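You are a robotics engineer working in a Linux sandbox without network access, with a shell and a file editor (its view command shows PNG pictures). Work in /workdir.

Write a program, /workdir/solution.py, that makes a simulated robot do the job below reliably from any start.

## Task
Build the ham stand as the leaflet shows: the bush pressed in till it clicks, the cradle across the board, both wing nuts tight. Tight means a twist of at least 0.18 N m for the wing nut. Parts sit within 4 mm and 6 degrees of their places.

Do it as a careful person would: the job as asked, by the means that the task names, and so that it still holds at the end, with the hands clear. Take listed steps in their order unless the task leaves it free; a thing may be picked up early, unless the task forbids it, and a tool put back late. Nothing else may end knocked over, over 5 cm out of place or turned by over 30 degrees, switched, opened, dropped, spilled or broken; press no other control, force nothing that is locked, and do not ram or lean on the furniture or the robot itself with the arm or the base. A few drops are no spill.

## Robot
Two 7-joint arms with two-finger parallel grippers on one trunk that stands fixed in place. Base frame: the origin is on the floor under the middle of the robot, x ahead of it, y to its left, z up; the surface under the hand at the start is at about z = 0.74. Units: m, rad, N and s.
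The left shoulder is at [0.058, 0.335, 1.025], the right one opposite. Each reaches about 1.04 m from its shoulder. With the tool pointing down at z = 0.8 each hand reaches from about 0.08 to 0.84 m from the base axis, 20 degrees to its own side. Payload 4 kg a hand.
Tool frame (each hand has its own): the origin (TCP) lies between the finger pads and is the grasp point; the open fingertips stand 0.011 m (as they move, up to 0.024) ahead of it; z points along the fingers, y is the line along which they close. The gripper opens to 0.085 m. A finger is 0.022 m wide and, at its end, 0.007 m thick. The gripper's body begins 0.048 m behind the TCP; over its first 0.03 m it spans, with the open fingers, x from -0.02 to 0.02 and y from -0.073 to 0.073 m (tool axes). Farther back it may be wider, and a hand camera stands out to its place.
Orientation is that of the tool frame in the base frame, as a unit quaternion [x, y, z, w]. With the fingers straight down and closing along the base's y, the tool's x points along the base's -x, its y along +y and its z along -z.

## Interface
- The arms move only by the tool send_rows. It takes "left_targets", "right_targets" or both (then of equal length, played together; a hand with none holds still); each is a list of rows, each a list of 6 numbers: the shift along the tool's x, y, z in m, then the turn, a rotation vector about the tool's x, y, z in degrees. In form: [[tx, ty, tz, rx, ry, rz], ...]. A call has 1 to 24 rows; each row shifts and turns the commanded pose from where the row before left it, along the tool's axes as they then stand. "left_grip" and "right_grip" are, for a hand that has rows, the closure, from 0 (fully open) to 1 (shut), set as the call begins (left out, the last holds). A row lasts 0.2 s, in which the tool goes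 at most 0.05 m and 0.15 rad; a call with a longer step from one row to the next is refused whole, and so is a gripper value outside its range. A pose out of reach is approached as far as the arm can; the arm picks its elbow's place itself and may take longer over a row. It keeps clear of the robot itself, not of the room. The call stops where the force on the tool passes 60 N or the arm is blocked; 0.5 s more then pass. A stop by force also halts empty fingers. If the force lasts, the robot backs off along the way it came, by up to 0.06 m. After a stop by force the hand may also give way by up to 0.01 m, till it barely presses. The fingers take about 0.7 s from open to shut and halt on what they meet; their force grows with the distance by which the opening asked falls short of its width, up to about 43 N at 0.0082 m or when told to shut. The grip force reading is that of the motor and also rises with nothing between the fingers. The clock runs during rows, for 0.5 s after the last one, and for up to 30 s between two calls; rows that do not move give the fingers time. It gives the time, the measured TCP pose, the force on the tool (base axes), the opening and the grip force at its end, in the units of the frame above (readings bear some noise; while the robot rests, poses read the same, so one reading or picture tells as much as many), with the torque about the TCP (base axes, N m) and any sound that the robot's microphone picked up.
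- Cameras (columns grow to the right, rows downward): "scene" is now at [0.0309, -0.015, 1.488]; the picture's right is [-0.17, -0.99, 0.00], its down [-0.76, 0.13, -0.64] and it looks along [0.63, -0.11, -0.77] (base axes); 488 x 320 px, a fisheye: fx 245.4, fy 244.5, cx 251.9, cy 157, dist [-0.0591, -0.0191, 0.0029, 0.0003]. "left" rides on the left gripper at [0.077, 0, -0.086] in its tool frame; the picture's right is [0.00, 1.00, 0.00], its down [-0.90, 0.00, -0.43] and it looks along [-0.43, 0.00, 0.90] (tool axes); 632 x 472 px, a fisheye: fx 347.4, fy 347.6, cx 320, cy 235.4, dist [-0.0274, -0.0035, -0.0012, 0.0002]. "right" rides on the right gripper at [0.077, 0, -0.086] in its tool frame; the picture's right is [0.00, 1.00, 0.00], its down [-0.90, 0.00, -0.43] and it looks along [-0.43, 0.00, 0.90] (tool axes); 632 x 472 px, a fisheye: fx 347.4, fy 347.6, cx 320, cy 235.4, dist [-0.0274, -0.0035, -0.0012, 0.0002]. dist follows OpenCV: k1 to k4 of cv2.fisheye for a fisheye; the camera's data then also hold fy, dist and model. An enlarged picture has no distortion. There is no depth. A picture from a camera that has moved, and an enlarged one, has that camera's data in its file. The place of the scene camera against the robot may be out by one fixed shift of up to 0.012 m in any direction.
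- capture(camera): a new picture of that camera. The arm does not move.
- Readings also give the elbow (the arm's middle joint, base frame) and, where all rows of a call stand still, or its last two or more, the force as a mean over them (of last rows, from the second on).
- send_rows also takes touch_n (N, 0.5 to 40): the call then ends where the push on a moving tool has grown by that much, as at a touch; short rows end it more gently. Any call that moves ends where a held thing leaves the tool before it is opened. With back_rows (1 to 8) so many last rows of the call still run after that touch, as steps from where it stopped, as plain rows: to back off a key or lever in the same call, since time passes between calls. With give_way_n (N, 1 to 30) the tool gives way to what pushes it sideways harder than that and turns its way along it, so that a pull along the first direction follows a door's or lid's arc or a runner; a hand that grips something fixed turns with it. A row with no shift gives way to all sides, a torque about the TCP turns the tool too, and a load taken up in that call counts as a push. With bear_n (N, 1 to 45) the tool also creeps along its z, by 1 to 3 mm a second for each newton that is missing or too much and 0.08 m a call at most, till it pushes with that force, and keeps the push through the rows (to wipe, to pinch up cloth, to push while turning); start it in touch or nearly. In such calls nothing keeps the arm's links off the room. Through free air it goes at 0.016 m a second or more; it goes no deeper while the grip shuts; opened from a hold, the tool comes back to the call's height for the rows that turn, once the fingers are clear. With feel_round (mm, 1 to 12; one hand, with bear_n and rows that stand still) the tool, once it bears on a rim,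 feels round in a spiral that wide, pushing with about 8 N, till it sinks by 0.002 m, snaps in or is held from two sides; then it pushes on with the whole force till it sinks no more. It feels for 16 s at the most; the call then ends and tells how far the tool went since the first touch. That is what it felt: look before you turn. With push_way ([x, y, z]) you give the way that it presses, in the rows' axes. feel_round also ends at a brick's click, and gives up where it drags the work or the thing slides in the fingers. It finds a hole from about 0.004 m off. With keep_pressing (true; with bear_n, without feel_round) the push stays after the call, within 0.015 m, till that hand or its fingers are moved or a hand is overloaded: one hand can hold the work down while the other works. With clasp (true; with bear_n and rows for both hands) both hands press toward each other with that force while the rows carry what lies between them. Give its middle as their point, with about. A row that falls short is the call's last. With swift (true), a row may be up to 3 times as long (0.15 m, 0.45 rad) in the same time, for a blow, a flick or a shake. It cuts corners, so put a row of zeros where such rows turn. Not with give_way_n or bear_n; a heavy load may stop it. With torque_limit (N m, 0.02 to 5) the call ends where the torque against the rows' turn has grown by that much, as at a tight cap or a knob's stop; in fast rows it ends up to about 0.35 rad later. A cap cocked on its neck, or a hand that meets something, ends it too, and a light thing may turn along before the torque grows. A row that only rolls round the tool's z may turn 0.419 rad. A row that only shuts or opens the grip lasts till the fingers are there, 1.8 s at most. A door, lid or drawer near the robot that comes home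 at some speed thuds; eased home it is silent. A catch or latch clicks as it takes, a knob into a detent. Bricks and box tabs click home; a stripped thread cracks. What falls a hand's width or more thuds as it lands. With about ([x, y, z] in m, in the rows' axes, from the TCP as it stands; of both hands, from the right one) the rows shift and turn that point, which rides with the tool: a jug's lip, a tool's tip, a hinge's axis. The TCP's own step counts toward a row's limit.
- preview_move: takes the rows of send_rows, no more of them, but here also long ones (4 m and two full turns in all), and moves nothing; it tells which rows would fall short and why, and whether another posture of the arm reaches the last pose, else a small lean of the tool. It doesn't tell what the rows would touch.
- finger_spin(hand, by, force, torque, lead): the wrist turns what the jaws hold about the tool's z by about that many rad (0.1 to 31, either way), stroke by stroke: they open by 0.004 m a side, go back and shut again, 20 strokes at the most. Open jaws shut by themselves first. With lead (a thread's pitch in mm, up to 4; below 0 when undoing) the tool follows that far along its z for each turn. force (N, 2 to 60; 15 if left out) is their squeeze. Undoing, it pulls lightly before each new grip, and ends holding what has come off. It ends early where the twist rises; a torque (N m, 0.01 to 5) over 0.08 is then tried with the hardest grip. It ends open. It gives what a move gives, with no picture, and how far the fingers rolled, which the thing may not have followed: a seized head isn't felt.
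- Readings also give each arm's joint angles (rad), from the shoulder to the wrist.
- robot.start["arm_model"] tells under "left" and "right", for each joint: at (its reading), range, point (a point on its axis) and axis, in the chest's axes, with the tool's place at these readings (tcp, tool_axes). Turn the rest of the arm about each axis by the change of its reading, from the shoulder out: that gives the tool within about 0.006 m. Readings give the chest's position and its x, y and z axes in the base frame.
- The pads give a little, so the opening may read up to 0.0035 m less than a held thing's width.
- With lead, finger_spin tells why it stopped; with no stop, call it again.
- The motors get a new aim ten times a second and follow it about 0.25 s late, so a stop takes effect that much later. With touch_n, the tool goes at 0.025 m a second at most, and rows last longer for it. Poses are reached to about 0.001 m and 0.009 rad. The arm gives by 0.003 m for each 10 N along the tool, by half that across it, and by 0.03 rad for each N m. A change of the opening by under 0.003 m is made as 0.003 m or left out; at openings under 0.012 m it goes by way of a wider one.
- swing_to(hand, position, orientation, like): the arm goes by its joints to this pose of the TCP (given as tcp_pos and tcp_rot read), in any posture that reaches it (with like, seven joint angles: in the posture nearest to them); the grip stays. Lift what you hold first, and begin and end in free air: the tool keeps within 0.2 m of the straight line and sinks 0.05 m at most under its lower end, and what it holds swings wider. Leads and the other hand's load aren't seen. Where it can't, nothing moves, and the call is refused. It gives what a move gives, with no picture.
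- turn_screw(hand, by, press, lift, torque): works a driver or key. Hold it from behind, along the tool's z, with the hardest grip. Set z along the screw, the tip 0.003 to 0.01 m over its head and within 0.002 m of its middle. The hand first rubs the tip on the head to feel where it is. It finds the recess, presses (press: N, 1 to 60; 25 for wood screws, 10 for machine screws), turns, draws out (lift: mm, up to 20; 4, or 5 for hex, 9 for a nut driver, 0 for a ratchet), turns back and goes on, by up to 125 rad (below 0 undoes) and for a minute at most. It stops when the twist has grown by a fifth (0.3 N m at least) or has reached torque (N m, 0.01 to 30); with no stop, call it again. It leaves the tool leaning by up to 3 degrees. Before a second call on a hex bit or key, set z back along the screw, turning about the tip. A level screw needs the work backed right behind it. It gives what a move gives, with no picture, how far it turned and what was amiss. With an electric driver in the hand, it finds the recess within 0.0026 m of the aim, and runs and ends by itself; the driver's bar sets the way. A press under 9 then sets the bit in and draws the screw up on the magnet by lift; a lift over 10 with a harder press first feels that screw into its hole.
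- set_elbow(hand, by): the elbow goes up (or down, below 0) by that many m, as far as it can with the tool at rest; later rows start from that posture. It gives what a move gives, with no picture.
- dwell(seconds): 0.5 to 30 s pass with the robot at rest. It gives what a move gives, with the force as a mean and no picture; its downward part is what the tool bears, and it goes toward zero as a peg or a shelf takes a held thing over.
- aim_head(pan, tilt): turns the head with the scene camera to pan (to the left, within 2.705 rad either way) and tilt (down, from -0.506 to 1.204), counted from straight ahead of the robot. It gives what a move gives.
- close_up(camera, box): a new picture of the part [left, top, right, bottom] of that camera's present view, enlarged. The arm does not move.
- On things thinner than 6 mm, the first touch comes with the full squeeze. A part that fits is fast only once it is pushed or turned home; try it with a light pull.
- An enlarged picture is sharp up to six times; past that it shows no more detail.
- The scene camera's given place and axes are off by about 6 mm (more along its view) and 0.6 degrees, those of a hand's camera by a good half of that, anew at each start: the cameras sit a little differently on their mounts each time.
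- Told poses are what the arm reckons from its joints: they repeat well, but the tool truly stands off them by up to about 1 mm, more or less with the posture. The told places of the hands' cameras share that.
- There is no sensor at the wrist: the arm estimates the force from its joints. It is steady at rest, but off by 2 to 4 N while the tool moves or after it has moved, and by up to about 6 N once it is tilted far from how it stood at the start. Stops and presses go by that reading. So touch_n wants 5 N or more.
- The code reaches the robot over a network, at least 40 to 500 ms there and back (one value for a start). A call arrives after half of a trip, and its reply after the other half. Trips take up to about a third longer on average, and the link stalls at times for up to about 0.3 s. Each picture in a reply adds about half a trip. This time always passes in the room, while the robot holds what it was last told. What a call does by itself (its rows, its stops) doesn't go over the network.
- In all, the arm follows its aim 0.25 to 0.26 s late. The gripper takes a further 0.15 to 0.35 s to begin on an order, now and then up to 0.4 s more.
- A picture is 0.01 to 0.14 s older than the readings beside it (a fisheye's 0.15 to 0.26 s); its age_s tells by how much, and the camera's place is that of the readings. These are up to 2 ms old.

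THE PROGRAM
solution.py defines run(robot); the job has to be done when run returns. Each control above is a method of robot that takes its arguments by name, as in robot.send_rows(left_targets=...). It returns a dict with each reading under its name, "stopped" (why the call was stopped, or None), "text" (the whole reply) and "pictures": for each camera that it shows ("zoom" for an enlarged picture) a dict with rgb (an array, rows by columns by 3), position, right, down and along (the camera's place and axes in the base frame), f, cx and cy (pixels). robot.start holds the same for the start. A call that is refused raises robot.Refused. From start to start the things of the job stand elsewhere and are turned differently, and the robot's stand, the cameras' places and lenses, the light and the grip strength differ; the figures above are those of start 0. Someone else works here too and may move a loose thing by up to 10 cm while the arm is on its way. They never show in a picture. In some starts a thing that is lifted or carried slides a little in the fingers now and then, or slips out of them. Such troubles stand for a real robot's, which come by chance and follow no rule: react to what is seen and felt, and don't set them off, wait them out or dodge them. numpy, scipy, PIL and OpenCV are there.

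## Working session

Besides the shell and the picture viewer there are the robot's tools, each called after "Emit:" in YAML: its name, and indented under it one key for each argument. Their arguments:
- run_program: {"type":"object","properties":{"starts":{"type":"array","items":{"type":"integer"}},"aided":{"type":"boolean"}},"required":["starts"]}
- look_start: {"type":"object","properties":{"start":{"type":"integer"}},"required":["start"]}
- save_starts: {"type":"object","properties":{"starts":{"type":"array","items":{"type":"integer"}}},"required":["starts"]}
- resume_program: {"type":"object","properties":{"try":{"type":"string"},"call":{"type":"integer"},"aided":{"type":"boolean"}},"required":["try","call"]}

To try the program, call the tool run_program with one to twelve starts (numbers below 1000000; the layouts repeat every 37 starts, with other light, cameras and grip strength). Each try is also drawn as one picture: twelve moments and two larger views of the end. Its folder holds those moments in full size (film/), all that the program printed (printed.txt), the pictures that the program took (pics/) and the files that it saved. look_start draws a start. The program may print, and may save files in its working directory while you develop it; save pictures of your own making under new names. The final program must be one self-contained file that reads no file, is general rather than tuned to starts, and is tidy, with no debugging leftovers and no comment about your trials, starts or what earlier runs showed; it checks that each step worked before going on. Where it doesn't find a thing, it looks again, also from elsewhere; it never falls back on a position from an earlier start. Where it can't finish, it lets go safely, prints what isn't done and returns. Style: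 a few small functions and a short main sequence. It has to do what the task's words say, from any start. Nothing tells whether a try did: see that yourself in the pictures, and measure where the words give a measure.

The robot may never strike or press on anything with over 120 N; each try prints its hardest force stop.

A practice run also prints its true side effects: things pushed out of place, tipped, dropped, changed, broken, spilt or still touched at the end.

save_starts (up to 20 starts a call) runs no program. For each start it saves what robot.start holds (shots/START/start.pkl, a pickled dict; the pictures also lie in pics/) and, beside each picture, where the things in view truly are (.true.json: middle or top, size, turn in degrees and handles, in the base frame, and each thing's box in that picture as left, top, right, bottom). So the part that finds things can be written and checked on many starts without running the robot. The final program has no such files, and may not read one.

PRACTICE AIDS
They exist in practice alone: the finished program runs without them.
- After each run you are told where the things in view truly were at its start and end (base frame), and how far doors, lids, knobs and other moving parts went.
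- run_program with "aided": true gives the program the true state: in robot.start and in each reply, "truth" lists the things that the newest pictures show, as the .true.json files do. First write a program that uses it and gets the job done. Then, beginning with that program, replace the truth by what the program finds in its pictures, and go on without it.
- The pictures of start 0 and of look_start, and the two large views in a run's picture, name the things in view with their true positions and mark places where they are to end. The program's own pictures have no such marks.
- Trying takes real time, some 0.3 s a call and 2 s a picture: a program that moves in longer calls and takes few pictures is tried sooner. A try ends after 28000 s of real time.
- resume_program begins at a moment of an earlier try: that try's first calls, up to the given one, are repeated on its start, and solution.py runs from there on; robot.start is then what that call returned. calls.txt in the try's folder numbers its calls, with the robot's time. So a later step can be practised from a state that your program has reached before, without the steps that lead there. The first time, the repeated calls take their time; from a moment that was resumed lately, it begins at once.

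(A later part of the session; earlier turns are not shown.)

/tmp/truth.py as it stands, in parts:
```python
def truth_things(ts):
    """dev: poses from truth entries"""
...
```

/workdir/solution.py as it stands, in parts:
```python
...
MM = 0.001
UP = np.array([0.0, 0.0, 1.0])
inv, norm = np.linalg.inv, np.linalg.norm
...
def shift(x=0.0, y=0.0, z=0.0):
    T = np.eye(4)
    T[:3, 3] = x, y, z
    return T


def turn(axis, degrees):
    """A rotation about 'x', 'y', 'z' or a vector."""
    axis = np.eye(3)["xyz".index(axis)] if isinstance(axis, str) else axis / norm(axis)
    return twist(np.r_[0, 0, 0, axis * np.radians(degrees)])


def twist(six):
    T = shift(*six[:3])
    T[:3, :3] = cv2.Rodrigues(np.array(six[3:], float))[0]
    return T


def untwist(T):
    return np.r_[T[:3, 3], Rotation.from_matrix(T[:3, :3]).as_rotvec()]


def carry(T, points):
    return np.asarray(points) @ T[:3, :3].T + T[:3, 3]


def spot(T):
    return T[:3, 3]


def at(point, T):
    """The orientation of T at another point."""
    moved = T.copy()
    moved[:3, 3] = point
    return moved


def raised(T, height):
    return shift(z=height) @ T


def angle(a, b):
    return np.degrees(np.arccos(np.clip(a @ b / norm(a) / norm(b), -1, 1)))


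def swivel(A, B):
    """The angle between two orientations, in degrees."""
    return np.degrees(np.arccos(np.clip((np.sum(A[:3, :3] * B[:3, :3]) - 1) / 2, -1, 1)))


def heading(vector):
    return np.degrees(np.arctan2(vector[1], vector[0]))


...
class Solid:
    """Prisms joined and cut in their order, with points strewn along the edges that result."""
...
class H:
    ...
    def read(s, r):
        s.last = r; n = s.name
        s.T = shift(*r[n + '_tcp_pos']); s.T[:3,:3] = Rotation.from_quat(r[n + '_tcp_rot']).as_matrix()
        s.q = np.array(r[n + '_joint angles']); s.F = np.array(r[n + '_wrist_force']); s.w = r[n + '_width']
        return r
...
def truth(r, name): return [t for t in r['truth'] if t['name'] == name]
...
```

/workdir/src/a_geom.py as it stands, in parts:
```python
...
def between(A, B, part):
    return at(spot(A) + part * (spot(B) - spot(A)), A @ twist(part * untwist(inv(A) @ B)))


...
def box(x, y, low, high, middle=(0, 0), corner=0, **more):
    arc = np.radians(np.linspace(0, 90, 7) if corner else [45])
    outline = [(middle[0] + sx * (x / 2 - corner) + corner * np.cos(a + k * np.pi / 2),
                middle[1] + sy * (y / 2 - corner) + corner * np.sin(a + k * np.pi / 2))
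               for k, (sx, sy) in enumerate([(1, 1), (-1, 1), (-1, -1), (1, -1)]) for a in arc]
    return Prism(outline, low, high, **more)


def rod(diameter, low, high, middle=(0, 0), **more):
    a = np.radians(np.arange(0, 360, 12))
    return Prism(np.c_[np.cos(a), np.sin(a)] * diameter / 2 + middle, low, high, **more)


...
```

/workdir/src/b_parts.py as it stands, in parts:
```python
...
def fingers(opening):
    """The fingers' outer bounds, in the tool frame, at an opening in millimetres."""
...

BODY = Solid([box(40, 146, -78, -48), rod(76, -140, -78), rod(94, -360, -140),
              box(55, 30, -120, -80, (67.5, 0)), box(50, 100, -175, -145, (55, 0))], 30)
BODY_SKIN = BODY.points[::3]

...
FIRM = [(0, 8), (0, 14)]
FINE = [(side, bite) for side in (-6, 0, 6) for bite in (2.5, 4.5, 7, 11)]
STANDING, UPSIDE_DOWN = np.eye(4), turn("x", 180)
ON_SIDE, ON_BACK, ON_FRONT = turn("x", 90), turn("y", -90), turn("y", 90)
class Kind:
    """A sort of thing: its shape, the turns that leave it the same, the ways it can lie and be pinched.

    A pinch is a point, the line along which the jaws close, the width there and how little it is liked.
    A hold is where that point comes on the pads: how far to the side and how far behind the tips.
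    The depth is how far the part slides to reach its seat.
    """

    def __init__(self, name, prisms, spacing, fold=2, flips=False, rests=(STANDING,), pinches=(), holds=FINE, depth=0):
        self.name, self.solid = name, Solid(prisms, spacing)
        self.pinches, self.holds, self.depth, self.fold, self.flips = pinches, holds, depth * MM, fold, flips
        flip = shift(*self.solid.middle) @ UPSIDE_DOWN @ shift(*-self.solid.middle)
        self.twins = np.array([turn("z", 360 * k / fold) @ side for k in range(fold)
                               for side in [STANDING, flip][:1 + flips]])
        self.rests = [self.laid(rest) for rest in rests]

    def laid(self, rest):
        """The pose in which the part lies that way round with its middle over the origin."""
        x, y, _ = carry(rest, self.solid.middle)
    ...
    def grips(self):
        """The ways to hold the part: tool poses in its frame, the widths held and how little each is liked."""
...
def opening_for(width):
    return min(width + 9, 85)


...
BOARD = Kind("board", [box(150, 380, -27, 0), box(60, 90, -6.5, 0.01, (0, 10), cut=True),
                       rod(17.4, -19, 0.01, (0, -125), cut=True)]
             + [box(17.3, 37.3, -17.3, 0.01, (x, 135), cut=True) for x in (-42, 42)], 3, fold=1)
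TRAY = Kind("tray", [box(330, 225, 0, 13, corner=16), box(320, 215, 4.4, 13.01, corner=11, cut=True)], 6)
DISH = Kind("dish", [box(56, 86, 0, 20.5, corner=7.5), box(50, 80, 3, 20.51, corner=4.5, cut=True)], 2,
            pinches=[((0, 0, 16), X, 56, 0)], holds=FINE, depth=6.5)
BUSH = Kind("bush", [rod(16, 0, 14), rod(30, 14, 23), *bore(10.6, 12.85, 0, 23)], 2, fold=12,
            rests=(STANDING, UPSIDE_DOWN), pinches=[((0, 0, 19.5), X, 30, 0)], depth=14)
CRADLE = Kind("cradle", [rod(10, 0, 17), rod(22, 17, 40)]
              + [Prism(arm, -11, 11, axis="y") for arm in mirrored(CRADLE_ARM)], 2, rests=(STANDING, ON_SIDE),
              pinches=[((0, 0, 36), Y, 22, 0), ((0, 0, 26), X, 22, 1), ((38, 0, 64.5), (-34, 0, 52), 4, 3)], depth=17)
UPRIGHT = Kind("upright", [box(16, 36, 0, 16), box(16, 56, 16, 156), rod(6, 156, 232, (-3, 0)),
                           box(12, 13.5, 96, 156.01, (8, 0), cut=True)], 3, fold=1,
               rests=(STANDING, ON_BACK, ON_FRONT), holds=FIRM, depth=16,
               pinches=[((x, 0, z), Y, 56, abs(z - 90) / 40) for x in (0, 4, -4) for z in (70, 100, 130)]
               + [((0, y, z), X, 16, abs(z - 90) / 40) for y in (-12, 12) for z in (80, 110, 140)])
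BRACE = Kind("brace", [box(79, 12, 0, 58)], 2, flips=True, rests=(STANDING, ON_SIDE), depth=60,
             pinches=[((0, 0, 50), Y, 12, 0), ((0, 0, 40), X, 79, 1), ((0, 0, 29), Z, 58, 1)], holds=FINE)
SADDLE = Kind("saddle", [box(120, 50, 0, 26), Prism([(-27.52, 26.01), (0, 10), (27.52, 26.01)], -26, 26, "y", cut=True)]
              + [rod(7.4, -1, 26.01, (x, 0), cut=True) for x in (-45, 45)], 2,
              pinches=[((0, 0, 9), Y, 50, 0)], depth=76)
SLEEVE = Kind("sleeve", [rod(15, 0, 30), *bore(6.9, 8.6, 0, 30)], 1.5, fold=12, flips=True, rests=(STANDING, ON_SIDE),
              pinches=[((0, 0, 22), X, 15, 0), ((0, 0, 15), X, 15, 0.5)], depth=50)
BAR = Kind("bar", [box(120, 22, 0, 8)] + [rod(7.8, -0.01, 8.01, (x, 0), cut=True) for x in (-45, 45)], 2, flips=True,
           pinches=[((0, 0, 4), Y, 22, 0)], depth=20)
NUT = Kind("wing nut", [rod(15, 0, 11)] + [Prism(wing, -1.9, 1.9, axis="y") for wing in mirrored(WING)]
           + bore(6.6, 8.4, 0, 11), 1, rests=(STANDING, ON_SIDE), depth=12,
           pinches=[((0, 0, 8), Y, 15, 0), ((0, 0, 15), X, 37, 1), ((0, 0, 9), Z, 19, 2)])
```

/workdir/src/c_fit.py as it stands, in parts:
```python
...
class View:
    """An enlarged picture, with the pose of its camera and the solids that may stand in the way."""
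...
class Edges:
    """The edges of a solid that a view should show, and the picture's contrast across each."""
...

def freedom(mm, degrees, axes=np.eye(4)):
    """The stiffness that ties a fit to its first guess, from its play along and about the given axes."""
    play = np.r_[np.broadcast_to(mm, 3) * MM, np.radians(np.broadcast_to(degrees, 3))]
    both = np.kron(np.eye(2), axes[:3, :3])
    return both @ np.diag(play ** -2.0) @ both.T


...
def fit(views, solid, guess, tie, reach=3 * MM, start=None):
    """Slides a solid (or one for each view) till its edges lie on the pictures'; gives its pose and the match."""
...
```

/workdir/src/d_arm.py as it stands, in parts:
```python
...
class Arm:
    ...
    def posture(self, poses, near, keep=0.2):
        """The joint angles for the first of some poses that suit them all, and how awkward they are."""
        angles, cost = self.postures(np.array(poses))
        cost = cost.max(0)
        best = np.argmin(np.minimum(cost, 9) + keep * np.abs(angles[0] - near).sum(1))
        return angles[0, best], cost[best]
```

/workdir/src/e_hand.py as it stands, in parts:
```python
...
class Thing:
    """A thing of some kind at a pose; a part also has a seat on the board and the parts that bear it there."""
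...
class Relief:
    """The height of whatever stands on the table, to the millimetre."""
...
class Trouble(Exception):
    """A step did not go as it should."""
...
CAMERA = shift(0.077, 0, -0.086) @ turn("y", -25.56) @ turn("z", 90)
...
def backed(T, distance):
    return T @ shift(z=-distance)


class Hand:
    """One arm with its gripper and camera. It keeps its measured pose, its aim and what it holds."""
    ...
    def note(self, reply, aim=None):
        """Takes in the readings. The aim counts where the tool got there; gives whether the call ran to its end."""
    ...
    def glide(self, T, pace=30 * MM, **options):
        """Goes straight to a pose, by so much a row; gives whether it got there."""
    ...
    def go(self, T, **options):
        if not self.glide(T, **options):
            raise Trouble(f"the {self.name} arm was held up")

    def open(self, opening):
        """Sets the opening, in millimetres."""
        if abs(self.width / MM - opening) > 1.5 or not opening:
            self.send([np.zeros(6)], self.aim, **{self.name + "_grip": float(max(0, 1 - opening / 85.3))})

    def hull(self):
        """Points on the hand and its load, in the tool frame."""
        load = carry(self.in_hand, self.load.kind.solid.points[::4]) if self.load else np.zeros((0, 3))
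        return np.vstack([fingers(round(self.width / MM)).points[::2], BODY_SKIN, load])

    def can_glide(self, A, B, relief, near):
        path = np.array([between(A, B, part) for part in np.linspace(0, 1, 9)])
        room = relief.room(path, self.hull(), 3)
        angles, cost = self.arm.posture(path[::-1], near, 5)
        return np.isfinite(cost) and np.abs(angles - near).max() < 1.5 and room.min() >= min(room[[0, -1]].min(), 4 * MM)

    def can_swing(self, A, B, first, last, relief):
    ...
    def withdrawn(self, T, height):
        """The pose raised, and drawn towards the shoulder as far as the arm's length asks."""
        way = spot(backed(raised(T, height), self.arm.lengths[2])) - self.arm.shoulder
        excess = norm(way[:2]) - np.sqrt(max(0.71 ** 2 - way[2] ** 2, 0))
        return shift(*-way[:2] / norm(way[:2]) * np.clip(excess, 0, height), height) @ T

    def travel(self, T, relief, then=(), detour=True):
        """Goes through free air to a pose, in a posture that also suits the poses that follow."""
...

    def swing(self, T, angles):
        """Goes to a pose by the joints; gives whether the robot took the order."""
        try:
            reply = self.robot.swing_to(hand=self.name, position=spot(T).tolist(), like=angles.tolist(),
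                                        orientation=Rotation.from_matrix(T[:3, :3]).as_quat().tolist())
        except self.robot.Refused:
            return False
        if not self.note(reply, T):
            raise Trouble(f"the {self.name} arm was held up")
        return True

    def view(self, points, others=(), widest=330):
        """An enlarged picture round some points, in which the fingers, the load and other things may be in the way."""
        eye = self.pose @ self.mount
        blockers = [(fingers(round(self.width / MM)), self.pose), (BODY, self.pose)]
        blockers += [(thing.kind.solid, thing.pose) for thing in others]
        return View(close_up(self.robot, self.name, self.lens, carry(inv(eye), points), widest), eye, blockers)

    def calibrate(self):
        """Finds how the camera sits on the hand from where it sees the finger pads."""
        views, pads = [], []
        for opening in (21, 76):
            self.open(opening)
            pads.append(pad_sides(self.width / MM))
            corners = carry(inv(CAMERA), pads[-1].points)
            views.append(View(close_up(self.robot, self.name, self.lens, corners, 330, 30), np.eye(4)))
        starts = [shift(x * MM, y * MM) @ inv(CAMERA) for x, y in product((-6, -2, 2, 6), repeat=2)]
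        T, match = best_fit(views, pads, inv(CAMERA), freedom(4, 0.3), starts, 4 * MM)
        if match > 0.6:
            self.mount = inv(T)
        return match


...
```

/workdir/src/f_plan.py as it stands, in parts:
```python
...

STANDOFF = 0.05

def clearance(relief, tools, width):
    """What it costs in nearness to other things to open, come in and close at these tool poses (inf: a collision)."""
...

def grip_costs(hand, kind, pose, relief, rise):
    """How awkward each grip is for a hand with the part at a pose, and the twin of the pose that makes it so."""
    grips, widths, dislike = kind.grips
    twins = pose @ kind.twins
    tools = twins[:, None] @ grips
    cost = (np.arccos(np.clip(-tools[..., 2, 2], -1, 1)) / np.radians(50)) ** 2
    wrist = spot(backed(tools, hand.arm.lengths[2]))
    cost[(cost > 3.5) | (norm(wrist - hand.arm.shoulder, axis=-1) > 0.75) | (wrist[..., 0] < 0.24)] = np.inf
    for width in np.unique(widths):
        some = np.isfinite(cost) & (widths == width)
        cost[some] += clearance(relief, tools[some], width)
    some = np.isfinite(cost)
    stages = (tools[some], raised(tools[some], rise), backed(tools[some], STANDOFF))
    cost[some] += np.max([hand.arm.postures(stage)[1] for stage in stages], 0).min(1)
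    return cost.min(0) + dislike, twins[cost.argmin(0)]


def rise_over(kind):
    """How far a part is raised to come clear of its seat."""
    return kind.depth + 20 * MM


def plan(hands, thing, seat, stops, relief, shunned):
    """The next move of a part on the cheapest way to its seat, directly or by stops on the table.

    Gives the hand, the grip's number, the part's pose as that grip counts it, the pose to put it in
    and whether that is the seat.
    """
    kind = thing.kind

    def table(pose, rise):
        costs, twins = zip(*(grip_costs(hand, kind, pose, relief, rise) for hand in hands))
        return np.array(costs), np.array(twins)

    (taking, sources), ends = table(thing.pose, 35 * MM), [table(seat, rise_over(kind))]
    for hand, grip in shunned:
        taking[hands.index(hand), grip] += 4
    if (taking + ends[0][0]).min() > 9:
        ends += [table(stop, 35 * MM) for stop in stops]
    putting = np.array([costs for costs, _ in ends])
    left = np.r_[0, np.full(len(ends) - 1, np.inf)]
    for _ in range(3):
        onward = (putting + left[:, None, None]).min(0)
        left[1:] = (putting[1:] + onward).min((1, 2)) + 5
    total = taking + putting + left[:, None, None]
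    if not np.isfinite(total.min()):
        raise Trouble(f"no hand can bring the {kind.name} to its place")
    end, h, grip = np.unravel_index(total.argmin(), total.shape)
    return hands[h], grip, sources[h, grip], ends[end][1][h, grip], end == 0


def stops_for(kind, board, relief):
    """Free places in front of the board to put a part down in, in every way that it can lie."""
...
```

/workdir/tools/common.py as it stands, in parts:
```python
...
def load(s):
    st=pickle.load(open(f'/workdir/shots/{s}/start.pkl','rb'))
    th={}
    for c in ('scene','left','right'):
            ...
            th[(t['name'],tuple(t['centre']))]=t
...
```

```bash
cd /workdir && python3 - <<'EOF'
p='src/c_fit.py'; s=open(p).read()
s=s.replace('''def freedom(mm, degrees, axes=np.eye(4)):
    """The stiffness that ties a fit to its first guess, from its play along and about the given axes."""
    play = np.r_[np.broadcast_to(mm, 3) * MM, np.radians(np.broadcast_to(degrees, 3))]
    both = np.kron(np.eye(2), axes[:3, :3])
    return both @ np.diag(play ** -2.0) @ both.T
''','''def freedom(mm, degrees, axes=np.eye(4), pivot=np.zeros(3)):
    """The stiffness that ties a fit to its first guess: its play along some axes, and about them at a pivot."""
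    play = np.r_[np.broadcast_to(mm, 3) * MM, np.radians(np.broadcast_to(degrees, 3))]
    lever = np.eye(6)
    lever[:3, 3:] = np.cross(pivot, np.eye(3))
    lever = np.kron(np.eye(2), axes[:3, :3].T) @ lever
    return lever.T @ np.diag(play ** -2.0) @ lever
''')
open(p,'w').write(s)
p='src/b_parts.py'; s=open(p).read()
s=s.replace('''    The depth is how far the part slides to reach its seat.
    """

    def __init__(self, name, prisms, spacing, fold=2, flips=False, rests=(STANDING,), pinches=(), holds=FINE, depth=0):
        self.name, self.solid = name, Solid(prisms, spacing)
''','''    The depth is how far the part slides to reach its seat, and the lean how far the hand may well tilt for that.
    """

    def __init__(self, name, prisms, spacing, fold=2, flips=False, rests=(STANDING,), pinches=(), holds=FINE,
                 depth=0, lean=30):
        self.name, self.solid, self.lean = name, Solid(prisms, spacing), lean
''')
s=s.replace("holds=FIRM, depth=16,","holds=FIRM, depth=16, lean=60,")
s=s.replace("1, rests=(STANDING, ON_SIDE), depth=12,","1, rests=(STANDING, ON_SIDE), depth=12, lean=12,")
s=s.replace("rests=(STANDING, ON_SIDE), depth=60,","rests=(STANDING, ON_SIDE), depth=60, lean=22,")
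open(p,'w').write(s)
p='src/f_plan.py'; s=open(p).read()
s=s.replace("def grip_costs(hand, kind, pose, relief, rise):","def grip_costs(hand, kind, pose, relief, rise, lean=50):")
s=s.replace('''    cost = (np.arccos(np.clip(-tools[..., 2, 2], -1, 1)) / np.radians(50)) ** 2
''','''    tilt = np.degrees(np.arccos(np.clip(-tools[..., 2, 2], -1, 1)))
    cost = (tilt / lean) ** 2
''')
s=s.replace("cost[(cost > 3.5) |","cost[(tilt > 95) |")
s=s.replace('''    def table(pose, rise):
        costs, twins = zip(*(grip_costs(hand, kind, pose, relief, rise) for hand in hands))''','''    def table(pose, *more):
        costs, twins = zip(*(grip_costs(hand, kind, pose, relief, *more) for hand in hands))''')
s=s.replace("table(thing.pose, 35 * MM), [table(seat, rise_over(kind))]","table(thing.pose, LIFT), [table(seat, rise_over(kind), kind.lean)]")
s=s.replace("table(stop, 35 * MM)","table(stop, LIFT)").replace("STANDOFF = 0.05","STANDOFF, LIFT = 50 * MM, 35 * MM")
open(p,'w').write(s)
EOF
cat > src/h_skills.py <<'EOF'


# ---------------------------------------------------------------- looking closely

def look(hand, points, relief, count=2):
    """Pictures of some points from either side of where the hand is."""
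    middle, views = hand.aim, []
    near = [thing for thing in relief.things + [hand.load] if thing and thing.kind is not TRAY]
    for side, up in ((35, 10), (-35, 10), (35, 35), (-35, 35), (-25, 0), (25, 0), (0, 0), (0, 40)):
        T = hand.withdrawn(middle @ shift(y=side * MM), up * MM)
        apart = all(norm(spot(T @ hand.mount) - spot(view.pose)) > 24 * MM for view in views)
        if len(views) < count and apart and hand.can_glide(hand.aim, T, relief, hand.angles, 6 * MM):
            hand.go(T)
            views.append(hand.view(points, near))
    return views or [hand.view(points, near)]


def without(views, thing):
    """The same views, in which the thing doesn't count as being in its own way."""
    for view in views:
        view.blockers = [blocker for blocker in view.blockers if blocker[1] is not thing.pose]
    return views


def examine(hand, thing, relief, play=5):
    """Measures where a part that lies about there really is; gives whether it was seen."""
    kind, guess = thing.kind, thing.pose
    views = look(hand, carry(guess, kind.solid.points), relief)
    pivot = thing.middle - spot(guess)
    T, match = fit(views, kind.solid, guess, freedom(play, play, pivot=pivot), play * MM)
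    level = min((levelled(T, rest @ twin, kind) for rest in kind.rests for twin in kind.twins), key=lambda L: swivel(L, T))
    if swivel(level, T) < 5:
        flat, flat_match = fit(views, kind.solid, level, freedom(2, (0.05, 0.05, 3), pivot=pivot), 1.5 * MM)
        T, match = (flat, flat_match) if flat_match > match - 0.04 else (T, match)
    trace("examine", views, kind.solid, T, match, guess)
    if match > SEEN:
        thing.pose = T
    return match > SEEN


def levelled(T, rest, kind):
    """The pose nearest to T in which the part lies the same way up as in a rest."""
    up = T[:3, :3] @ rest[2, :3]
    pivot = shift(*carry(T, kind.solid.middle))
    return pivot @ turn(np.cross(up, UP) + 1e-12, angle(up, UP)) @ inv(pivot) @ T


SEEN = 0.55


def check_load(hand):
    """Measures how the part sits in the fingers."""
    kind, guess = hand.load.kind, hand.pose @ hand.in_hand
    points = carry(guess, kind.solid.points)
    views = [hand.view(points[points[:, 2] < hand.pose[2, 3] + 20 * MM], widest=420)]
    pivot = spot(hand.pose) - spot(guess)
    T, match = fit(views, kind.solid, guess, freedom((0.7, 0.4, 0.7), (0.4, 1.5, 0.4), hand.pose, pivot), 2.5 * MM)
    trace("load", views, kind.solid, T, match, guess)
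    if match < SEEN:
        raise Trouble(f"the {kind.name} is not in the fingers as it was")
    hand.in_hand, hand.load.pose = inv(hand.pose) @ T, T


# ---------------------------------------------------------------- taking and putting

def pick(bench, hand, thing, grip):
    """Comes over a part, looks where it lies, grips and lifts it; gives whether the grip still suited."""
    relief, (G, width) = bench.relief(thing), (column[grip] for column in thing.kind.grips[:2])
    bench.make_way(hand)
    hand.open(opening_for(width))
    T = thing.pose @ G
    hand.travel(backed(T, STANDOFF), bench.relief(), [T, raised(T, LIFT)])
    if not examine(hand, thing, relief):
        raise Trouble(f"the {thing.kind.name} is not where it was")
    T = thing.pose @ G
    lifts = [h for h in (0, 0.5 * MM, MM, 1.5 * MM) if np.isfinite(clearance(relief, raised(T, h)[None], width)[0])]
    if not lifts:
        return False
    T = raised(T, lifts[0])
    hand.travel(backed(T, 25 * MM), bench.relief(), [T])
    hand.go(T, pace=5 * MM, touch_n=9)
    hand.open(0)
    if not width - 5 < hand.width / MM < width + 2:
        hand.open(opening_for(width))
        hand.go(backed(T, STANDOFF))
        raise Trouble(f"the fingers missed the {thing.kind.name}")
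    off = untwist(inv(hand.pose) @ thing.pose @ G) * [1, 0, 1, 0, 1, 0]
    hand.load, hand.in_hand = thing, twist(off) @ inv(G)
    hand.go(raised(T, LIFT), pace=12 * MM)
    return True


def release(hand):
    thing, hand.load = hand.load, None
    thing.pose = hand.pose @ hand.in_hand
    hand.open(opening_for(round(hand.width / MM) + 1))
    hand.go(backed(hand.aim, STANDOFF), pace=15 * MM)


def lower(hand, pose, slack=2.5 * MM, force=6):
    """Lowers the load straight down towards a pose till it is borne; gives how far over that pose it stays."""
    T = pose @ inv(hand.in_hand)
    hand.glide(raised(T, -slack), pace=2 * MM, touch_n=force)
    return (hand.pose @ hand.in_hand)[2, 3] - pose[2, 3]


def set_down(bench, hand, pose):
    T = pose @ inv(hand.in_hand)
    hand.travel(raised(T, LIFT), bench.relief(), [T, backed(T, STANDOFF)])
    check_load(hand)
    hand.go(raised(pose @ inv(hand.in_hand), 4 * MM), pace=12 * MM)
    lower(hand, pose, 1.5 * MM)
    release(hand)


# ---------------------------------------------------------------- fitting

def find_seat(bench, hand, thing):
    """Measures the board, or the parts that are to bear this one, and gives the seat's pose."""
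    board, relief = bench.board, bench.relief()
    if not thing.bearers:
        seat = board.pose @ thing.seat
        views = without(look(hand, carry(seat, SURROUNDINGS), relief), board)
        tie = freedom((4, 4, 1), (0.1, 0.1, 1.5), pivot=spot(seat) - spot(board.pose))
        T, match = fit(views, board.kind.solid, board.pose, tie, 4 * MM)
        trace("board", views, board.kind.solid, T, match, board.pose)
        if match < SEEN:
            raise Trouble("the board is not where it was")
        bench.shift_board(T)
        return T @ thing.seat
    marks = [carry(bearer.pose, mark) for bearer, mark in thing.bearers]
    views = look(hand, np.vstack([mark + SURROUNDINGS / 4 for mark in marks]), relief)
    for (bearer, _), mark in zip(thing.bearers, marks):
        without(views, bearer)
    for (bearer, _), mark in zip(thing.bearers, marks):
        tie = freedom((3, 3, 1), 0.7, pivot=mark - spot(bearer.pose))
        T, match = fit(views, bearer.kind.solid, bearer.pose, tie, 3 * MM)
        trace("bearer", views, bearer.kind.solid, T, match, bearer.pose)
        if match < SEEN:
            raise Trouble(f"the {bearer.kind.name} is not where it was")
        bearer.pose = T
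    seen = np.array([carry(bearer.pose, mark) for bearer, mark in thing.bearers])
    drawn = np.array([carry(board.pose @ bearer.seat, mark) for bearer, mark in thing.bearers])
    yaw = heading(seen[-1] - seen[0]) - heading(drawn[-1] - drawn[0])
    return shift(*seen.mean(0)) @ turn("z", yaw) @ shift(*-drawn.mean(0)) @ board.pose @ thing.seat


SURROUNDINGS = np.array(list(product((-1, 1), (-1, 1), (0,)))) * 0.055
PECKS = [(0, 0)] + [(r * np.cos(a), r * np.sin(a)) for r, n in ((1.1, 6), (2.1, 10)) for a in np.arange(n) * 2 * np.pi / n]


def insert(hand, seat, depth):
    """Brings the load down into its seat, trying round about where it lands on the rim; gives the height left."""
    for x, y in PECKS:
        pose = shift(x * MM, y * MM) @ seat
        T = pose @ inv(hand.in_hand)
        hand.go(raised(T, depth + 4 * MM), pace=10 * MM)
        left = lower(hand, raised(pose, max(depth - 8 * MM, 0)), 0 if depth > 8 * MM else 2 * MM) + max(depth - 8 * MM, 0)
        trace("peck", x, y, left / MM, hand.force, hand.reply["stopped"])
        if left < depth - 4 * MM:
            if depth > 20 * MM:
                hand.glide(raised(T, 5 * MM), pace=5 * MM, touch_n=12)
                trace("slide", (hand.pose @ hand.in_hand)[2, 3] - pose[2, 3], hand.force, hand.reply["stopped"])
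            left = lower(hand, pose, force=8)
            trace("down", left / MM, hand.force, hand.reply["stopped"])
            return left
        hand.go(raised(hand.aim, 4 * MM))
    raise Trouble(f"the {hand.load.kind.name} does not go in")


def press(hand, seat):
    T = seat @ inv(hand.in_hand)
    for step in range(9):
        hand.glide(raised(hand.aim, -2.5 * MM), pace=1.5 * MM)
        trace("press", ((hand.pose @ hand.in_hand)[2, 3] - seat[2, 3]) / MM, hand.force, hand.reply["stopped"], hand.reply["text"][:200])
        if "click" in hand.reply["text"] or hand.force[2] > 48:
            break
    hand.go(at(np.r_[spot(hand.aim)[:2], T[2, 3]], hand.aim))


def seat_part(bench, hand, thing, pose):
    kind, twin = thing.kind, inv(bench.board.pose @ thing.seat) @ pose
    T = pose @ inv(hand.in_hand)
    hand.travel(raised(T, rise_over(kind)), bench.relief(), [T, backed(T, STANDOFF)])
    check_load(hand)
    seat = find_seat(bench, hand, thing) @ twin
    hand.travel(raised(seat @ inv(hand.in_hand), kind.depth + 10 * MM), bench.relief())
    insert(hand, seat, kind.depth)
    if kind is BUSH:
        press(hand, seat)
    if kind is NUT:
        screw_on(bench, hand, seat)
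    release(hand)
    thing.pose = thing.pose @ inv(twin)
    if not examine(hand, thing, bench.relief(thing), 3):
        raise Trouble(f"the {kind.name} is not in its seat")
    off = inv(seat @ inv(twin)) @ thing.pose
    trace("seated", kind.name, untwist(off) * np.r_[[1000] * 3, [57.3] * 3])
    thing.fitted = True


def fit_part(bench, thing):
    for _ in range(8):
        relief = bench.relief(thing)
        seat, stops = bench.board.pose @ thing.seat, stops_for(thing.kind, bench.board, relief)
        hand, grip, thing.pose, goal, last = plan(bench.hands, thing, seat, stops, relief, [])
        trace("plan", thing.kind.name, hand.name, thing.kind.grips[1][grip], grip, last, angle((goal @ thing.kind.grips[0][grip])[:3, 2], -UP))
        if pick(bench, hand, thing, grip):
            if last:
                return seat_part(bench, hand, thing, goal)
            set_down(bench, hand, goal)
EOF
cat > src/g_bench.py <<'EOF'


# ---------------------------------------------------------------- the bench

def parts_in_order():
    """The parts in the leaflet's order, each with its seat on the board and the places on other parts that bear it."""
    def place(x, y, z, yaw=0):
        return shift(x * MM, y * MM, z * MM) @ turn("z", yaw)

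    bush = Thing(BUSH, place(0, -125, -14))
    uprights = [Thing(UPRIGHT, place(42, 135, -16, 180)), Thing(UPRIGHT, place(-42, 135, -16))]
    grooves = [(upright, np.array([5, 0, 156]) * MM) for upright in uprights]
    studs = [(upright, np.array([-3, 0, 232]) * MM) for upright in uprights]
    return [Thing(DISH, place(0, 10, -6.5)), bush, Thing(CRADLE, place(0, -125, -8), [(bush, 23 * MM * UP)]), *uprights,
            Thing(BRACE, place(0, 135, 80), grooves), Thing(SADDLE, place(0, 135, 140), studs),
            *(Thing(SLEEVE, place(x, 135, 166), [stud]) for x, stud in zip((45, -45), studs)),
            Thing(BAR, place(0, 135, 196), studs),
            *(Thing(NUT, place(x, 135, 204), [stud]) for x, stud in zip((45, -45), studs))]


class Bench:
    """The robot's hands and all that it knows to be on the table."""

    def __init__(self, robot):
        self.robot, self.hands = robot, [Hand(robot, "left"), Hand(robot, "right")]
        self.board, self.trays, self.parts = Thing(BOARD), [Thing(TRAY), Thing(TRAY)], parts_in_order()
        self.fixtures = []

    def relief(self, *left_out):
        left_out += tuple(hand.load for hand in self.hands)
        return Relief([thing for thing in [self.board, *self.trays, *self.fixtures, *self.parts] if thing not in left_out])

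    def shift_board(self, pose):
        for part in self.parts:
            if part.fitted:
                part.pose = pose @ inv(self.board.pose) @ part.pose
        self.board.pose = pose

    def make_way(self, hand):
        """Takes the other hand aside."""
        for other in self.hands:
            if other is not hand and norm(spot(other.pose) - spot(other.home)) > 0.02:
                other.park(self.relief())
EOF
python3 - <<'EOF'
p='/workdir/src/e_hand.py'; s=open(p).read()
s=s.replace('''    def can_glide(self, A, B, relief, near):
        path = np.array([between(A, B, part) for part in np.linspace(0, 1, 9)])
        room = relief.room(path, self.hull(), 3)
        angles, cost = self.arm.posture(path[::-1], near, 5)
        return np.isfinite(cost) and np.abs(angles - near).max() < 1.5 and room.min() >= min(room[[0, -1]].min(), 4 * MM)
''','''    def can_glide(self, A, B, relief, near, least=-np.inf):
        """Whether the straight way is in reach and no tighter than its ends, of which the last has some room."""
        path = np.array([between(A, B, part) for part in np.linspace(0, 1, 12)])
        room = relief.room(path, self.hull(), 3)
        angles, cost = self.arm.posture(path[:0:-1], near, 5)
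        free = room[-1] > least and room.min() >= min(room[[0, -1]].min(), 5 * MM) - 1e-4
        return free and np.isfinite(cost) and np.abs(angles - near).max() < 1.5
''')
s=s.replace('''    def swing(self, T, angles):''','''    def park(self, relief):
        """Goes aside with the fingers down, turned as the wrist likes it."""
        poses = [self.home @ turn("z", yaw) for yaw in range(0, 360, 30)]
        ways = [self.arm.posture([T], self.angles) for T in poses]
        self.travel(poses[np.argmin([cost + np.abs(angles - self.angles).max() for angles, cost in ways])], relief)

    def swing(self, T, angles):''')
s=s.replace('''        eye = self.pose @ self.mount
''','''        eye = self.pose @ self.mount
        if self.load:
            self.load.pose = self.pose @ self.in_hand
''')
open(p,'w').write(s)
EOF
cat > exp/dev.py <<'EOF'


# ================= development harness (never in the final program)
import pickle, os, time, traceback
np.set_printoptions(suppress=True, linewidth=160, precision=2)
LOG = open('log.txt', 'w'); COUNT = [0, 0.0]; NPIC = [0]
def log(*a): print('[%d %.0fs]' % tuple(COUNT), *[('%.2f' % x if isinstance(x, float) else x) for x in a], file=LOG, flush=True)
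def six(T):
    u = untwist(T); return np.round(np.r_[u[:3] * 1000, np.degrees(u[3:])], 2)
def trace(tag, *a):
    if a and isinstance(a[0], list) and a[0] and isinstance(a[0][0], View):
        views, solid, T, match, guess = a[:5]
        NPIC[0] += 1; ims = []
        for v in views:
            im = v.rgb.copy(); e = Edges(v, solid, T, MM)
            for p, g in zip(e.origin, e.found(T)):
                cv2.circle(im, (int(p[0] * 16), int(p[1] * 16)), 18, (0, 255, 0) if g > .6 else (255, 0, 0), -1, cv2.LINE_AA, 4)
            ims.append(cv2.resize(im, (632, 632)))
        cv2.imwrite('v%03d_%s.jpg' % (NPIC[0], tag), np.hstack(ims)[..., ::-1])
        names = {id(k.solid): k.name for k in globals().values() if isinstance(k, Kind)}
        pickle.dump(dict(tag=tag, kind=names.get(id(solid)), T=T, guess=guess, match=match, views=[dict(jpg=cv2.imencode('.png', v.rgb)[1], f=v.f, centre=v.centre, pose=v.pose,
            blockers=[(names.get(id(s), 'body' if s is BODY else [w for w in range(90) if s.high[1] * 1000 < w / 2 + 36.2][0]), P) for s, P in v.blockers]) for v in views]), open('v%03d.pkl' % NPIC[0], 'wb'))
        m = solid.middle
        log('v%03d' % NPIC[0], tag, names.get(id(solid)), 'match %.2f' % match, 'moved', (carry(T, m) - carry(guess, m)) * 1000, six(T @ inv(guess))[3:], 'at', np.round(spot(T) * 1000, 1), *a[5:])
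    else:
        log(tag, *a)
class Proxy:
    def __init__(s, robot): s.r = robot; s.start = robot.start; s.Refused = robot.Refused
    def __getattr__(s, name):
        def call(**k):
            try: r = getattr(s.r, name)(**k)
            except s.r.Refused as e:
                log('REFUSED', name, str(e)[:300]); raise
            COUNT[0] += 1; COUNT[1] = r.get('clock', COUNT[1])
            snd = [l for l in r['text'].split('\n') if 'sound' in l.lower() or 'heard' in l.lower()]
            if snd: log('   SOUND', snd)
            if r.get('stopped') and 'as much as was asked' not in r['stopped']: log('   STOP', name, r['stopped'])
            return r
        return call
def save_state(bench, tag):
    hs = [dict(mount=h.mount, aim=h.aim, load=bench.parts.index(h.load) if h.load else None, in_hand=h.in_hand) for h in bench.hands]
    pickle.dump(dict(start=bench.first, count=list(COUNT), hands=hs, things=[(t.pose, t.fitted) for t in [bench.board, *bench.trays, *bench.parts]],
                     fixtures=[(t.kind.name, t.pose) for t in bench.fixtures]), open('state_%d.pkl' % COUNT[0], 'wb'))
    log('STATE', tag)
def load_state(robot, path):
    st = pickle.load(open(path, 'rb')); now = robot.start; robot.start = st['start']
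    bench = Bench(robot); bench.first = st['start']; COUNT[:] = st['count']
    now = robot.dwell(seconds=0.5)
    for h, s in zip(bench.hands, st['hands']):
        h.note(now, s['aim']); h.mount = s['mount']; h.in_hand = s['in_hand']; h.load = None if s['load'] is None else bench.parts[s['load']]
    for t, (p, f) in zip([bench.board, *bench.trays, *bench.parts], st['things']): t.pose, t.fitted = p, f
    kinds = {k.name: k for k in globals().values() if isinstance(k, Kind)}
    bench.fixtures = [Thing(kinds[n], pose=p) for n, p in st['fixtures']]
    return bench
EOF
cat > exp/r1.py <<'EOF'
exec(open('/workdir/tools/truth.py').read())
RESUME = None
def screw_on(bench, hand, seat):
    save_state(bench, 'nut on stud'); raise Trouble('stop here')
def run(robot):
    robot = Proxy(robot)
    try:
        if RESUME: bench = load_state(robot, RESUME)
        else:
            bench = Bench(robot); bench.first = robot.start
            for hand in bench.hands:
                hand.park(bench.relief()); log('cal', hand.calibrate(), six(inv(CAMERA) @ hand.mount))
            robot.aim_head(pan=0, tilt=0.85)
            found = truth_things(robot.capture(camera='scene')['truth'])
            for t in [bench.board, *bench.trays, *bench.parts]:
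                k = [i for i, f in enumerate(found) if f[0] is t.kind]
                if k: t.pose = found.pop(k[0])[1]
                else: log('missing', t.kind.name)
        for thing in bench.parts:
            if not thing.fitted:
                save_state(bench, thing.kind.name)
                fit_part(bench, thing)
    except Exception:
        log(traceback.format_exc())
EOF
cat > tools/b.sh <<'EOF'
#!/bin/bash
# b.sh extra...: sources + dev harness + extra
cd /workdir; cat src/[a-y]_*.py exp/dev.py "$@" > solution.py; python3 -m py_compile solution.py
EOF
chmod +x tools/b.sh; tools/b.sh exp/r1.py; python3 tools/plan_test.py 3
```

```text
start 3 [0.675 0.02  0.767]
  dish      0.8s  | r w56 tilt 15>15 c0.8/1.4
  bush      0.7s  | r w30 tilt 0>0 c1.4/1.4
  cradle    1.5s  | r w22 tilt 0>0 c0.3/0.3
  upright   2.0s  | l w56 tilt 0>90 c0.6/4.8
  upright   1.0s  | l w56 tilt 0>90 c0.6/3.9 | l w16 tilt 30>30 c1.1/1.1
  brace     3.2s  | r w79 tilt 15>75 c1.5/3.7 | l w12 tilt 0>0 c0.4/0.7
  saddle    0.6s  | r w50 tilt 30>30 c2.2/2.5
  sleeve    2.1s  | l w15 tilt 15>15 c0.4/0.4
  sleeve    1.1s  | l w15 tilt 0>0 c0.3/0.3
  bar       0.6s  | r w22 tilt 30>30 c1.7/1.8
  wing nut  1.3s  | l w15 tilt 15>15 c1.8/1.7
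  wing nut  1.2s  | r w37 tilt 60>30 c5.3/3.6
```

Emit:
run_program:
  starts: [3]
  aided: true

```text
start 3: the program ran to its end; ended at 27 s after 18 calls; force stops 0; side effects: none; picture: runs/007_start3/film.png
truly, at the start (base frame, m): ham stand board middle [0.675, 0.02, 0.753], turned -90.0 degrees; upright middle [0.626, 0.418, 0.752], turned -93.0 degrees; spacer sleeve middle [0.554, 0.273, 0.759], turned -93.0 degrees; upright middle [0.622, 0.332, 0.752], turned -93.0 degrees; spacer sleeve middle [0.684, 0.267, 0.759], turned -93.0 degrees; brace panel middle [0.603, -0.275, 0.758], turned 116.0 degrees; hoof saddle middle [0.723, -0.259, 0.757], turned -90.0 degrees; clamp bar middle [0.723, -0.327, 0.756], turned -90.0 degrees; hip cradle middle [0.723, -0.393, 0.783], turned -90.0 degrees; drip dish middle [0.603, -0.383, 0.754], turned 0.0 degrees; wing nut middle [0.52, -0.256, 0.754], turned -90.0 degrees; wing nut middle [0.522, -0.309, 0.751], turned 12.0 degrees; swivel bush middle [0.497, -0.363, 0.755], turned 63.0 degrees; green spares tray middle [0.638, -0.325, 0.751], turned -90.0 degrees; green parts tray middle [0.628, 0.354, 0.746], turned -93.0 degrees; ham stand leaflet middle [0.96, 0.025, 0.873], turned -96.0 degrees
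truly, at the end (base frame, m): ham stand board middle [0.675, 0.02, 0.753], turned -90.0 degrees; upright middle [0.626, 0.418, 0.752], turned -93.0 degrees; spacer sleeve middle [0.554, 0.273, 0.759], turned -93.0 degrees; upright middle [0.622, 0.332, 0.752], turned -93.0 degrees; spacer sleeve middle [0.684, 0.267, 0.759], turned -93.0 degrees; brace panel middle [0.603, -0.275, 0.758], turned 116.0 degrees; hoof saddle middle [0.723, -0.259, 0.757], turned -90.0 degrees; clamp bar middle [0.723, -0.327, 0.756], turned -90.0 degrees; hip cradle middle [0.723, -0.393, 0.783], turned -90.0 degrees; drip dish middle [0.603, -0.383, 0.754], turned 0.0 degrees; wing nut middle [0.52, -0.256, 0.754], turned -90.0 degrees; wing nut middle [0.522, -0.309, 0.751], turned 12.0 degrees; swivel bush middle [0.497, -0.363, 0.755], turned 63.0 degrees; green spares tray middle [0.638, -0.325, 0.751], turned -90.0 degrees; green parts tray middle [0.628, 0.354, 0.746], turned -93.0 degrees
```

```bash
cd /workdir; cat runs/007_start3/log.txt; cat runs/007_start3/calls.txt | tr '\n' ';'
```

```text
[5 6s] cal 0.9815625 [-0.26  2.38  2.44  0.38  0.19  0.08]
[10 12s] cal 0.9968916 [-0.62  2.9  -1.45 -0.1  -0.09 -0.47]
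[12 13s] STATE dish
[12 13s] plan dish right 56 185 True 15.00
[18 27s] Traceback (most recent call last):
  File "solution.py", line 1109, in run
    fit_part(bench, thing)
    ~~~~~~~~^^^^^^^^^^^^^^
  File "solution.py", line 1030, in fit_part
    if pick(bench, hand, thing, grip):
       ~~~~^^^^^^^^^^^^^^^^^^^^^^^^^^
  File "solution.py", line 895, in pick
    if not examine(hand, thing, relief):
           ~~~~~~~^^^^^^^^^^^^^^^^^^^^^
  File "solution.py", line 857, in examine
    trace("examine", views, kind.solid, T, match, guess)
    ~~~~~^^^^^^^^^^^^^^^^^^^^^^^^^^^^^^^^^^^^^^^^^^^^^^^
  File "solution.py", line 1055, in trace
    blockers=[(names.get(id(s), 'body' if s is BODY else [w for w in range(90) if s.high[1] * 1000 < w / 2 + 36.2][0]), P) for s, P in v.blockers]) for v in views]), open('v%03d.pkl' % NPIC[0], 'wb'))
                                                         ~~~~~~~~~~~~~~~~~~~~~~~~~~~~~~~~~~~~~~~~~~~~~~~~~~~~~~~~~^^^
IndexError: list index out of range

1 3.4 s send_rows;2 4.8 s send_rows;3 4.8 s close_up;4 6.5 s send_rows;5 6.5 s close_up;6 8.5 s send_rows;7 9.9 s send_rows;8 10.0 s close_up;9 11.8 s send_rows;10 11.9 s close_up;11 13.4 s aim_head;12 13.4 s capture;13 15.4 s send_rows;14 24.6 s swing_to;15 25.6 s send_rows;16 25.6 s close_up;17 26.9 s send_rows;18 26.9 s close_up;
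```

```bash
cd /workdir && wc -l src/*.py && python3 - <<'EOF'
p='exp/dev.py'; s=open(p).read()
s=s.replace("names.get(id(s), 'body' if s is BODY else [w for w in range(90) if s.high[1] * 1000 < w / 2 + 36.2][0])","names.get(id(s), 'body' if s is BODY else round(2 * (s.high[1] * 1000 - 36)))")
open(p,'w').write(s)
p='src/e_hand.py'; s=open(p).read()
s=s.replace('''        eye = self.pose @ self.mount
''','''        self.settle()
        eye = self.pose @ self.mount
''')
s=s.replace('''            self.open(opening)
            pads''','''            self.open(opening)
            self.settle()
            pads''')
s=s.replace('''    def hull(self):''','''    def settle(self):
        self.note(self.robot.dwell(seconds=0.5), self.aim)

    def hull(self):''')
open(p,'w').write(s)
EOF
tools/b.sh exp/r1.py
```

```text
  195 src/a_geom.py
  116 src/b_parts.py
  109 src/c_fit.py
   73 src/d_arm.py
  205 src/e_hand.py
   81 src/f_plan.py
   43 src/g_bench.py
  211 src/h_skills.py
 1033 total
```

Emit:
run_program:
  starts: [3]
  aided: true

```text
start 3: the program ran to its end; ended at 34 s after 24 calls; force stops 0; side effects: none; picture: runs/008_start3/film.png
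truly, at the start (base frame, m): ham stand board middle [0.675, 0.02, 0.753], turned -90.0 degrees; upright middle [0.626, 0.418, 0.752], turned -93.0 degrees; spacer sleeve middle [0.554, 0.273, 0.759], turned -93.0 degrees; upright middle [0.622, 0.332, 0.752], turned -93.0 degrees; spacer sleeve middle [0.684, 0.267, 0.759], turned -93.0 degrees; brace panel middle [0.603, -0.275, 0.758], turned 116.0 degrees; hoof saddle middle [0.723, -0.259, 0.757], turned -90.0 degrees; clamp bar middle [0.723, -0.327, 0.756], turned -90.0 degrees; hip cradle middle [0.723, -0.393, 0.783], turned -90.0 degrees; drip dish middle [0.603, -0.383, 0.754], turned 0.0 degrees; wing nut middle [0.52, -0.256, 0.754], turned -90.0 degrees; wing nut middle [0.522, -0.309, 0.751], turned 12.0 degrees; swivel bush middle [0.497, -0.363, 0.755], turned 63.0 degrees; green spares tray middle [0.638, -0.325, 0.751], turned -90.0 degrees; green parts tray middle [0.628, 0.354, 0.746], turned -93.0 degrees; ham stand leaflet middle [0.96, 0.025, 0.873], turned -96.0 degrees
truly, at the end (base frame, m): ham stand board middle [0.675, 0.02, 0.753], turned -90.0 degrees; upright middle [0.626, 0.418, 0.752], turned -93.0 degrees; spacer sleeve middle [0.554, 0.273, 0.759], turned -93.0 degrees; upright middle [0.622, 0.332, 0.752], turned -93.0 degrees; spacer sleeve middle [0.684, 0.267, 0.759], turned -93.0 degrees; brace panel middle [0.603, -0.275, 0.758], turned 116.0 degrees; hoof saddle middle [0.723, -0.259, 0.757], turned -90.0 degrees; clamp bar middle [0.723, -0.327, 0.756], turned -90.0 degrees; hip cradle middle [0.723, -0.393, 0.783], turned -90.0 degrees; drip dish middle [0.603, -0.383, 0.754], turned 0.0 degrees; wing nut middle [0.52, -0.256, 0.754], turned -90.0 degrees;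 wing nut middle [0.522, -0.309, 0.751], turned 12.0 degrees; swivel bush middle [0.497, -0.363, 0.755], turned 63.0 degrees; green spares tray middle [0.638, -0.325, 0.751], turned -90.0 degrees; green parts tray middle [0.628, 0.354, 0.746], turned -93.0 degrees
```

```bash
cd /workdir; cat $(ls -d runs/* | tail -1)/log.txt | cut -c1-260
```

```text
[7 9s] cal 0.9838951 [-0.27  2.41  2.46  0.4   0.19  0.07]
[14 17s] cal 0.99714506 [-0.61  2.9  -1.44 -0.1  -0.09 -0.47]
[16 18s] STATE dish
[16 18s] plan dish right 56 185 True 15.00
[24 34s] v001 examine dish match 0.00 moved [0. 0. 0.] [0. 0. 0.] at [ 603.  -383.   743.7]
[24 34s] Traceback (most recent call last):
  File "solution.py", line 1114, in run
    fit_part(bench, thing)
    ~~~~~~~~^^^^^^^^^^^^^^
  File "solution.py", line 1035, in fit_part
    if pick(bench, hand, thing, grip):
       ~~~~^^^^^^^^^^^^^^^^^^^^^^^^^^
  File "solution.py", line 901, in pick
    raise Trouble(f"the {thing.kind.name} is not where it was")
<run_path>.Trouble: the dish is not where it was
```

View /workdir/runs/008_start3/v001_examine.jpg

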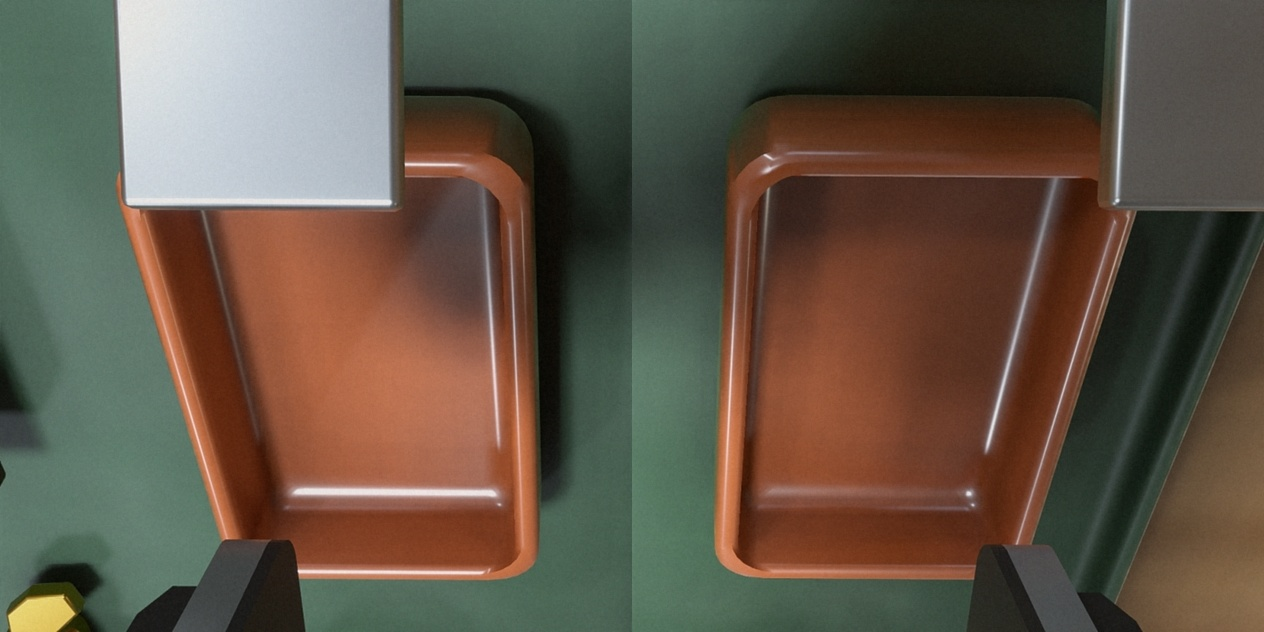

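```bash
cd /workdir && python3 - <<'EOF'
p='src/b_parts.py'; s=open(p).read()
s=s.replace('''BODY = Solid([box(40, 146, -78, -48), rod(76, -140, -78), rod(94, -360, -140),
              box(55, 30, -120, -80, (67.5, 0)), box(50, 100, -175, -145, (55, 0))], 30)
''','''PALM = Solid([box(40, 146, -78, -48)], 30)
BODY = Solid(PALM.prisms + [rod(76, -140, -78), rod(94, -360, -140), box(55, 30, -120, -80, (67.5, 0)),
                            box(50, 100, -175, -145, (55, 0))], 30)
''')
open(p,'w').write(s)
p='src/e_hand.py'; s=open(p).read()
s=s.replace("(BODY, self.pose)]","(PALM, self.pose)]")
open(p,'w').write(s)
EOF
sed -i 's/if s is BODY/if s is PALM/' exp/dev.py
cat >> tools/geo.py <<'EOF'
KINDS={k.name:k for k in list(globals().values()) if isinstance(k,Kind)}
def reload_views(path):
    d=pickle.load(open(path,'rb')); vs=[]
    for v in d['views']:
        bl=[(KINDS[n].solid if n in KINDS else PALM if n=='body' else fingers(n),P) for n,P in v['blockers']]
        vs.append(View(dict(rgb=cv2.imdecode(v['jpg'],1),f=v['f'],cx=v['centre'][0],cy=v['centre'][1]),v['pose'],bl))
    return d,vs
EOF
tools/b.sh exp/r1.py
```

```text
(no output)
```

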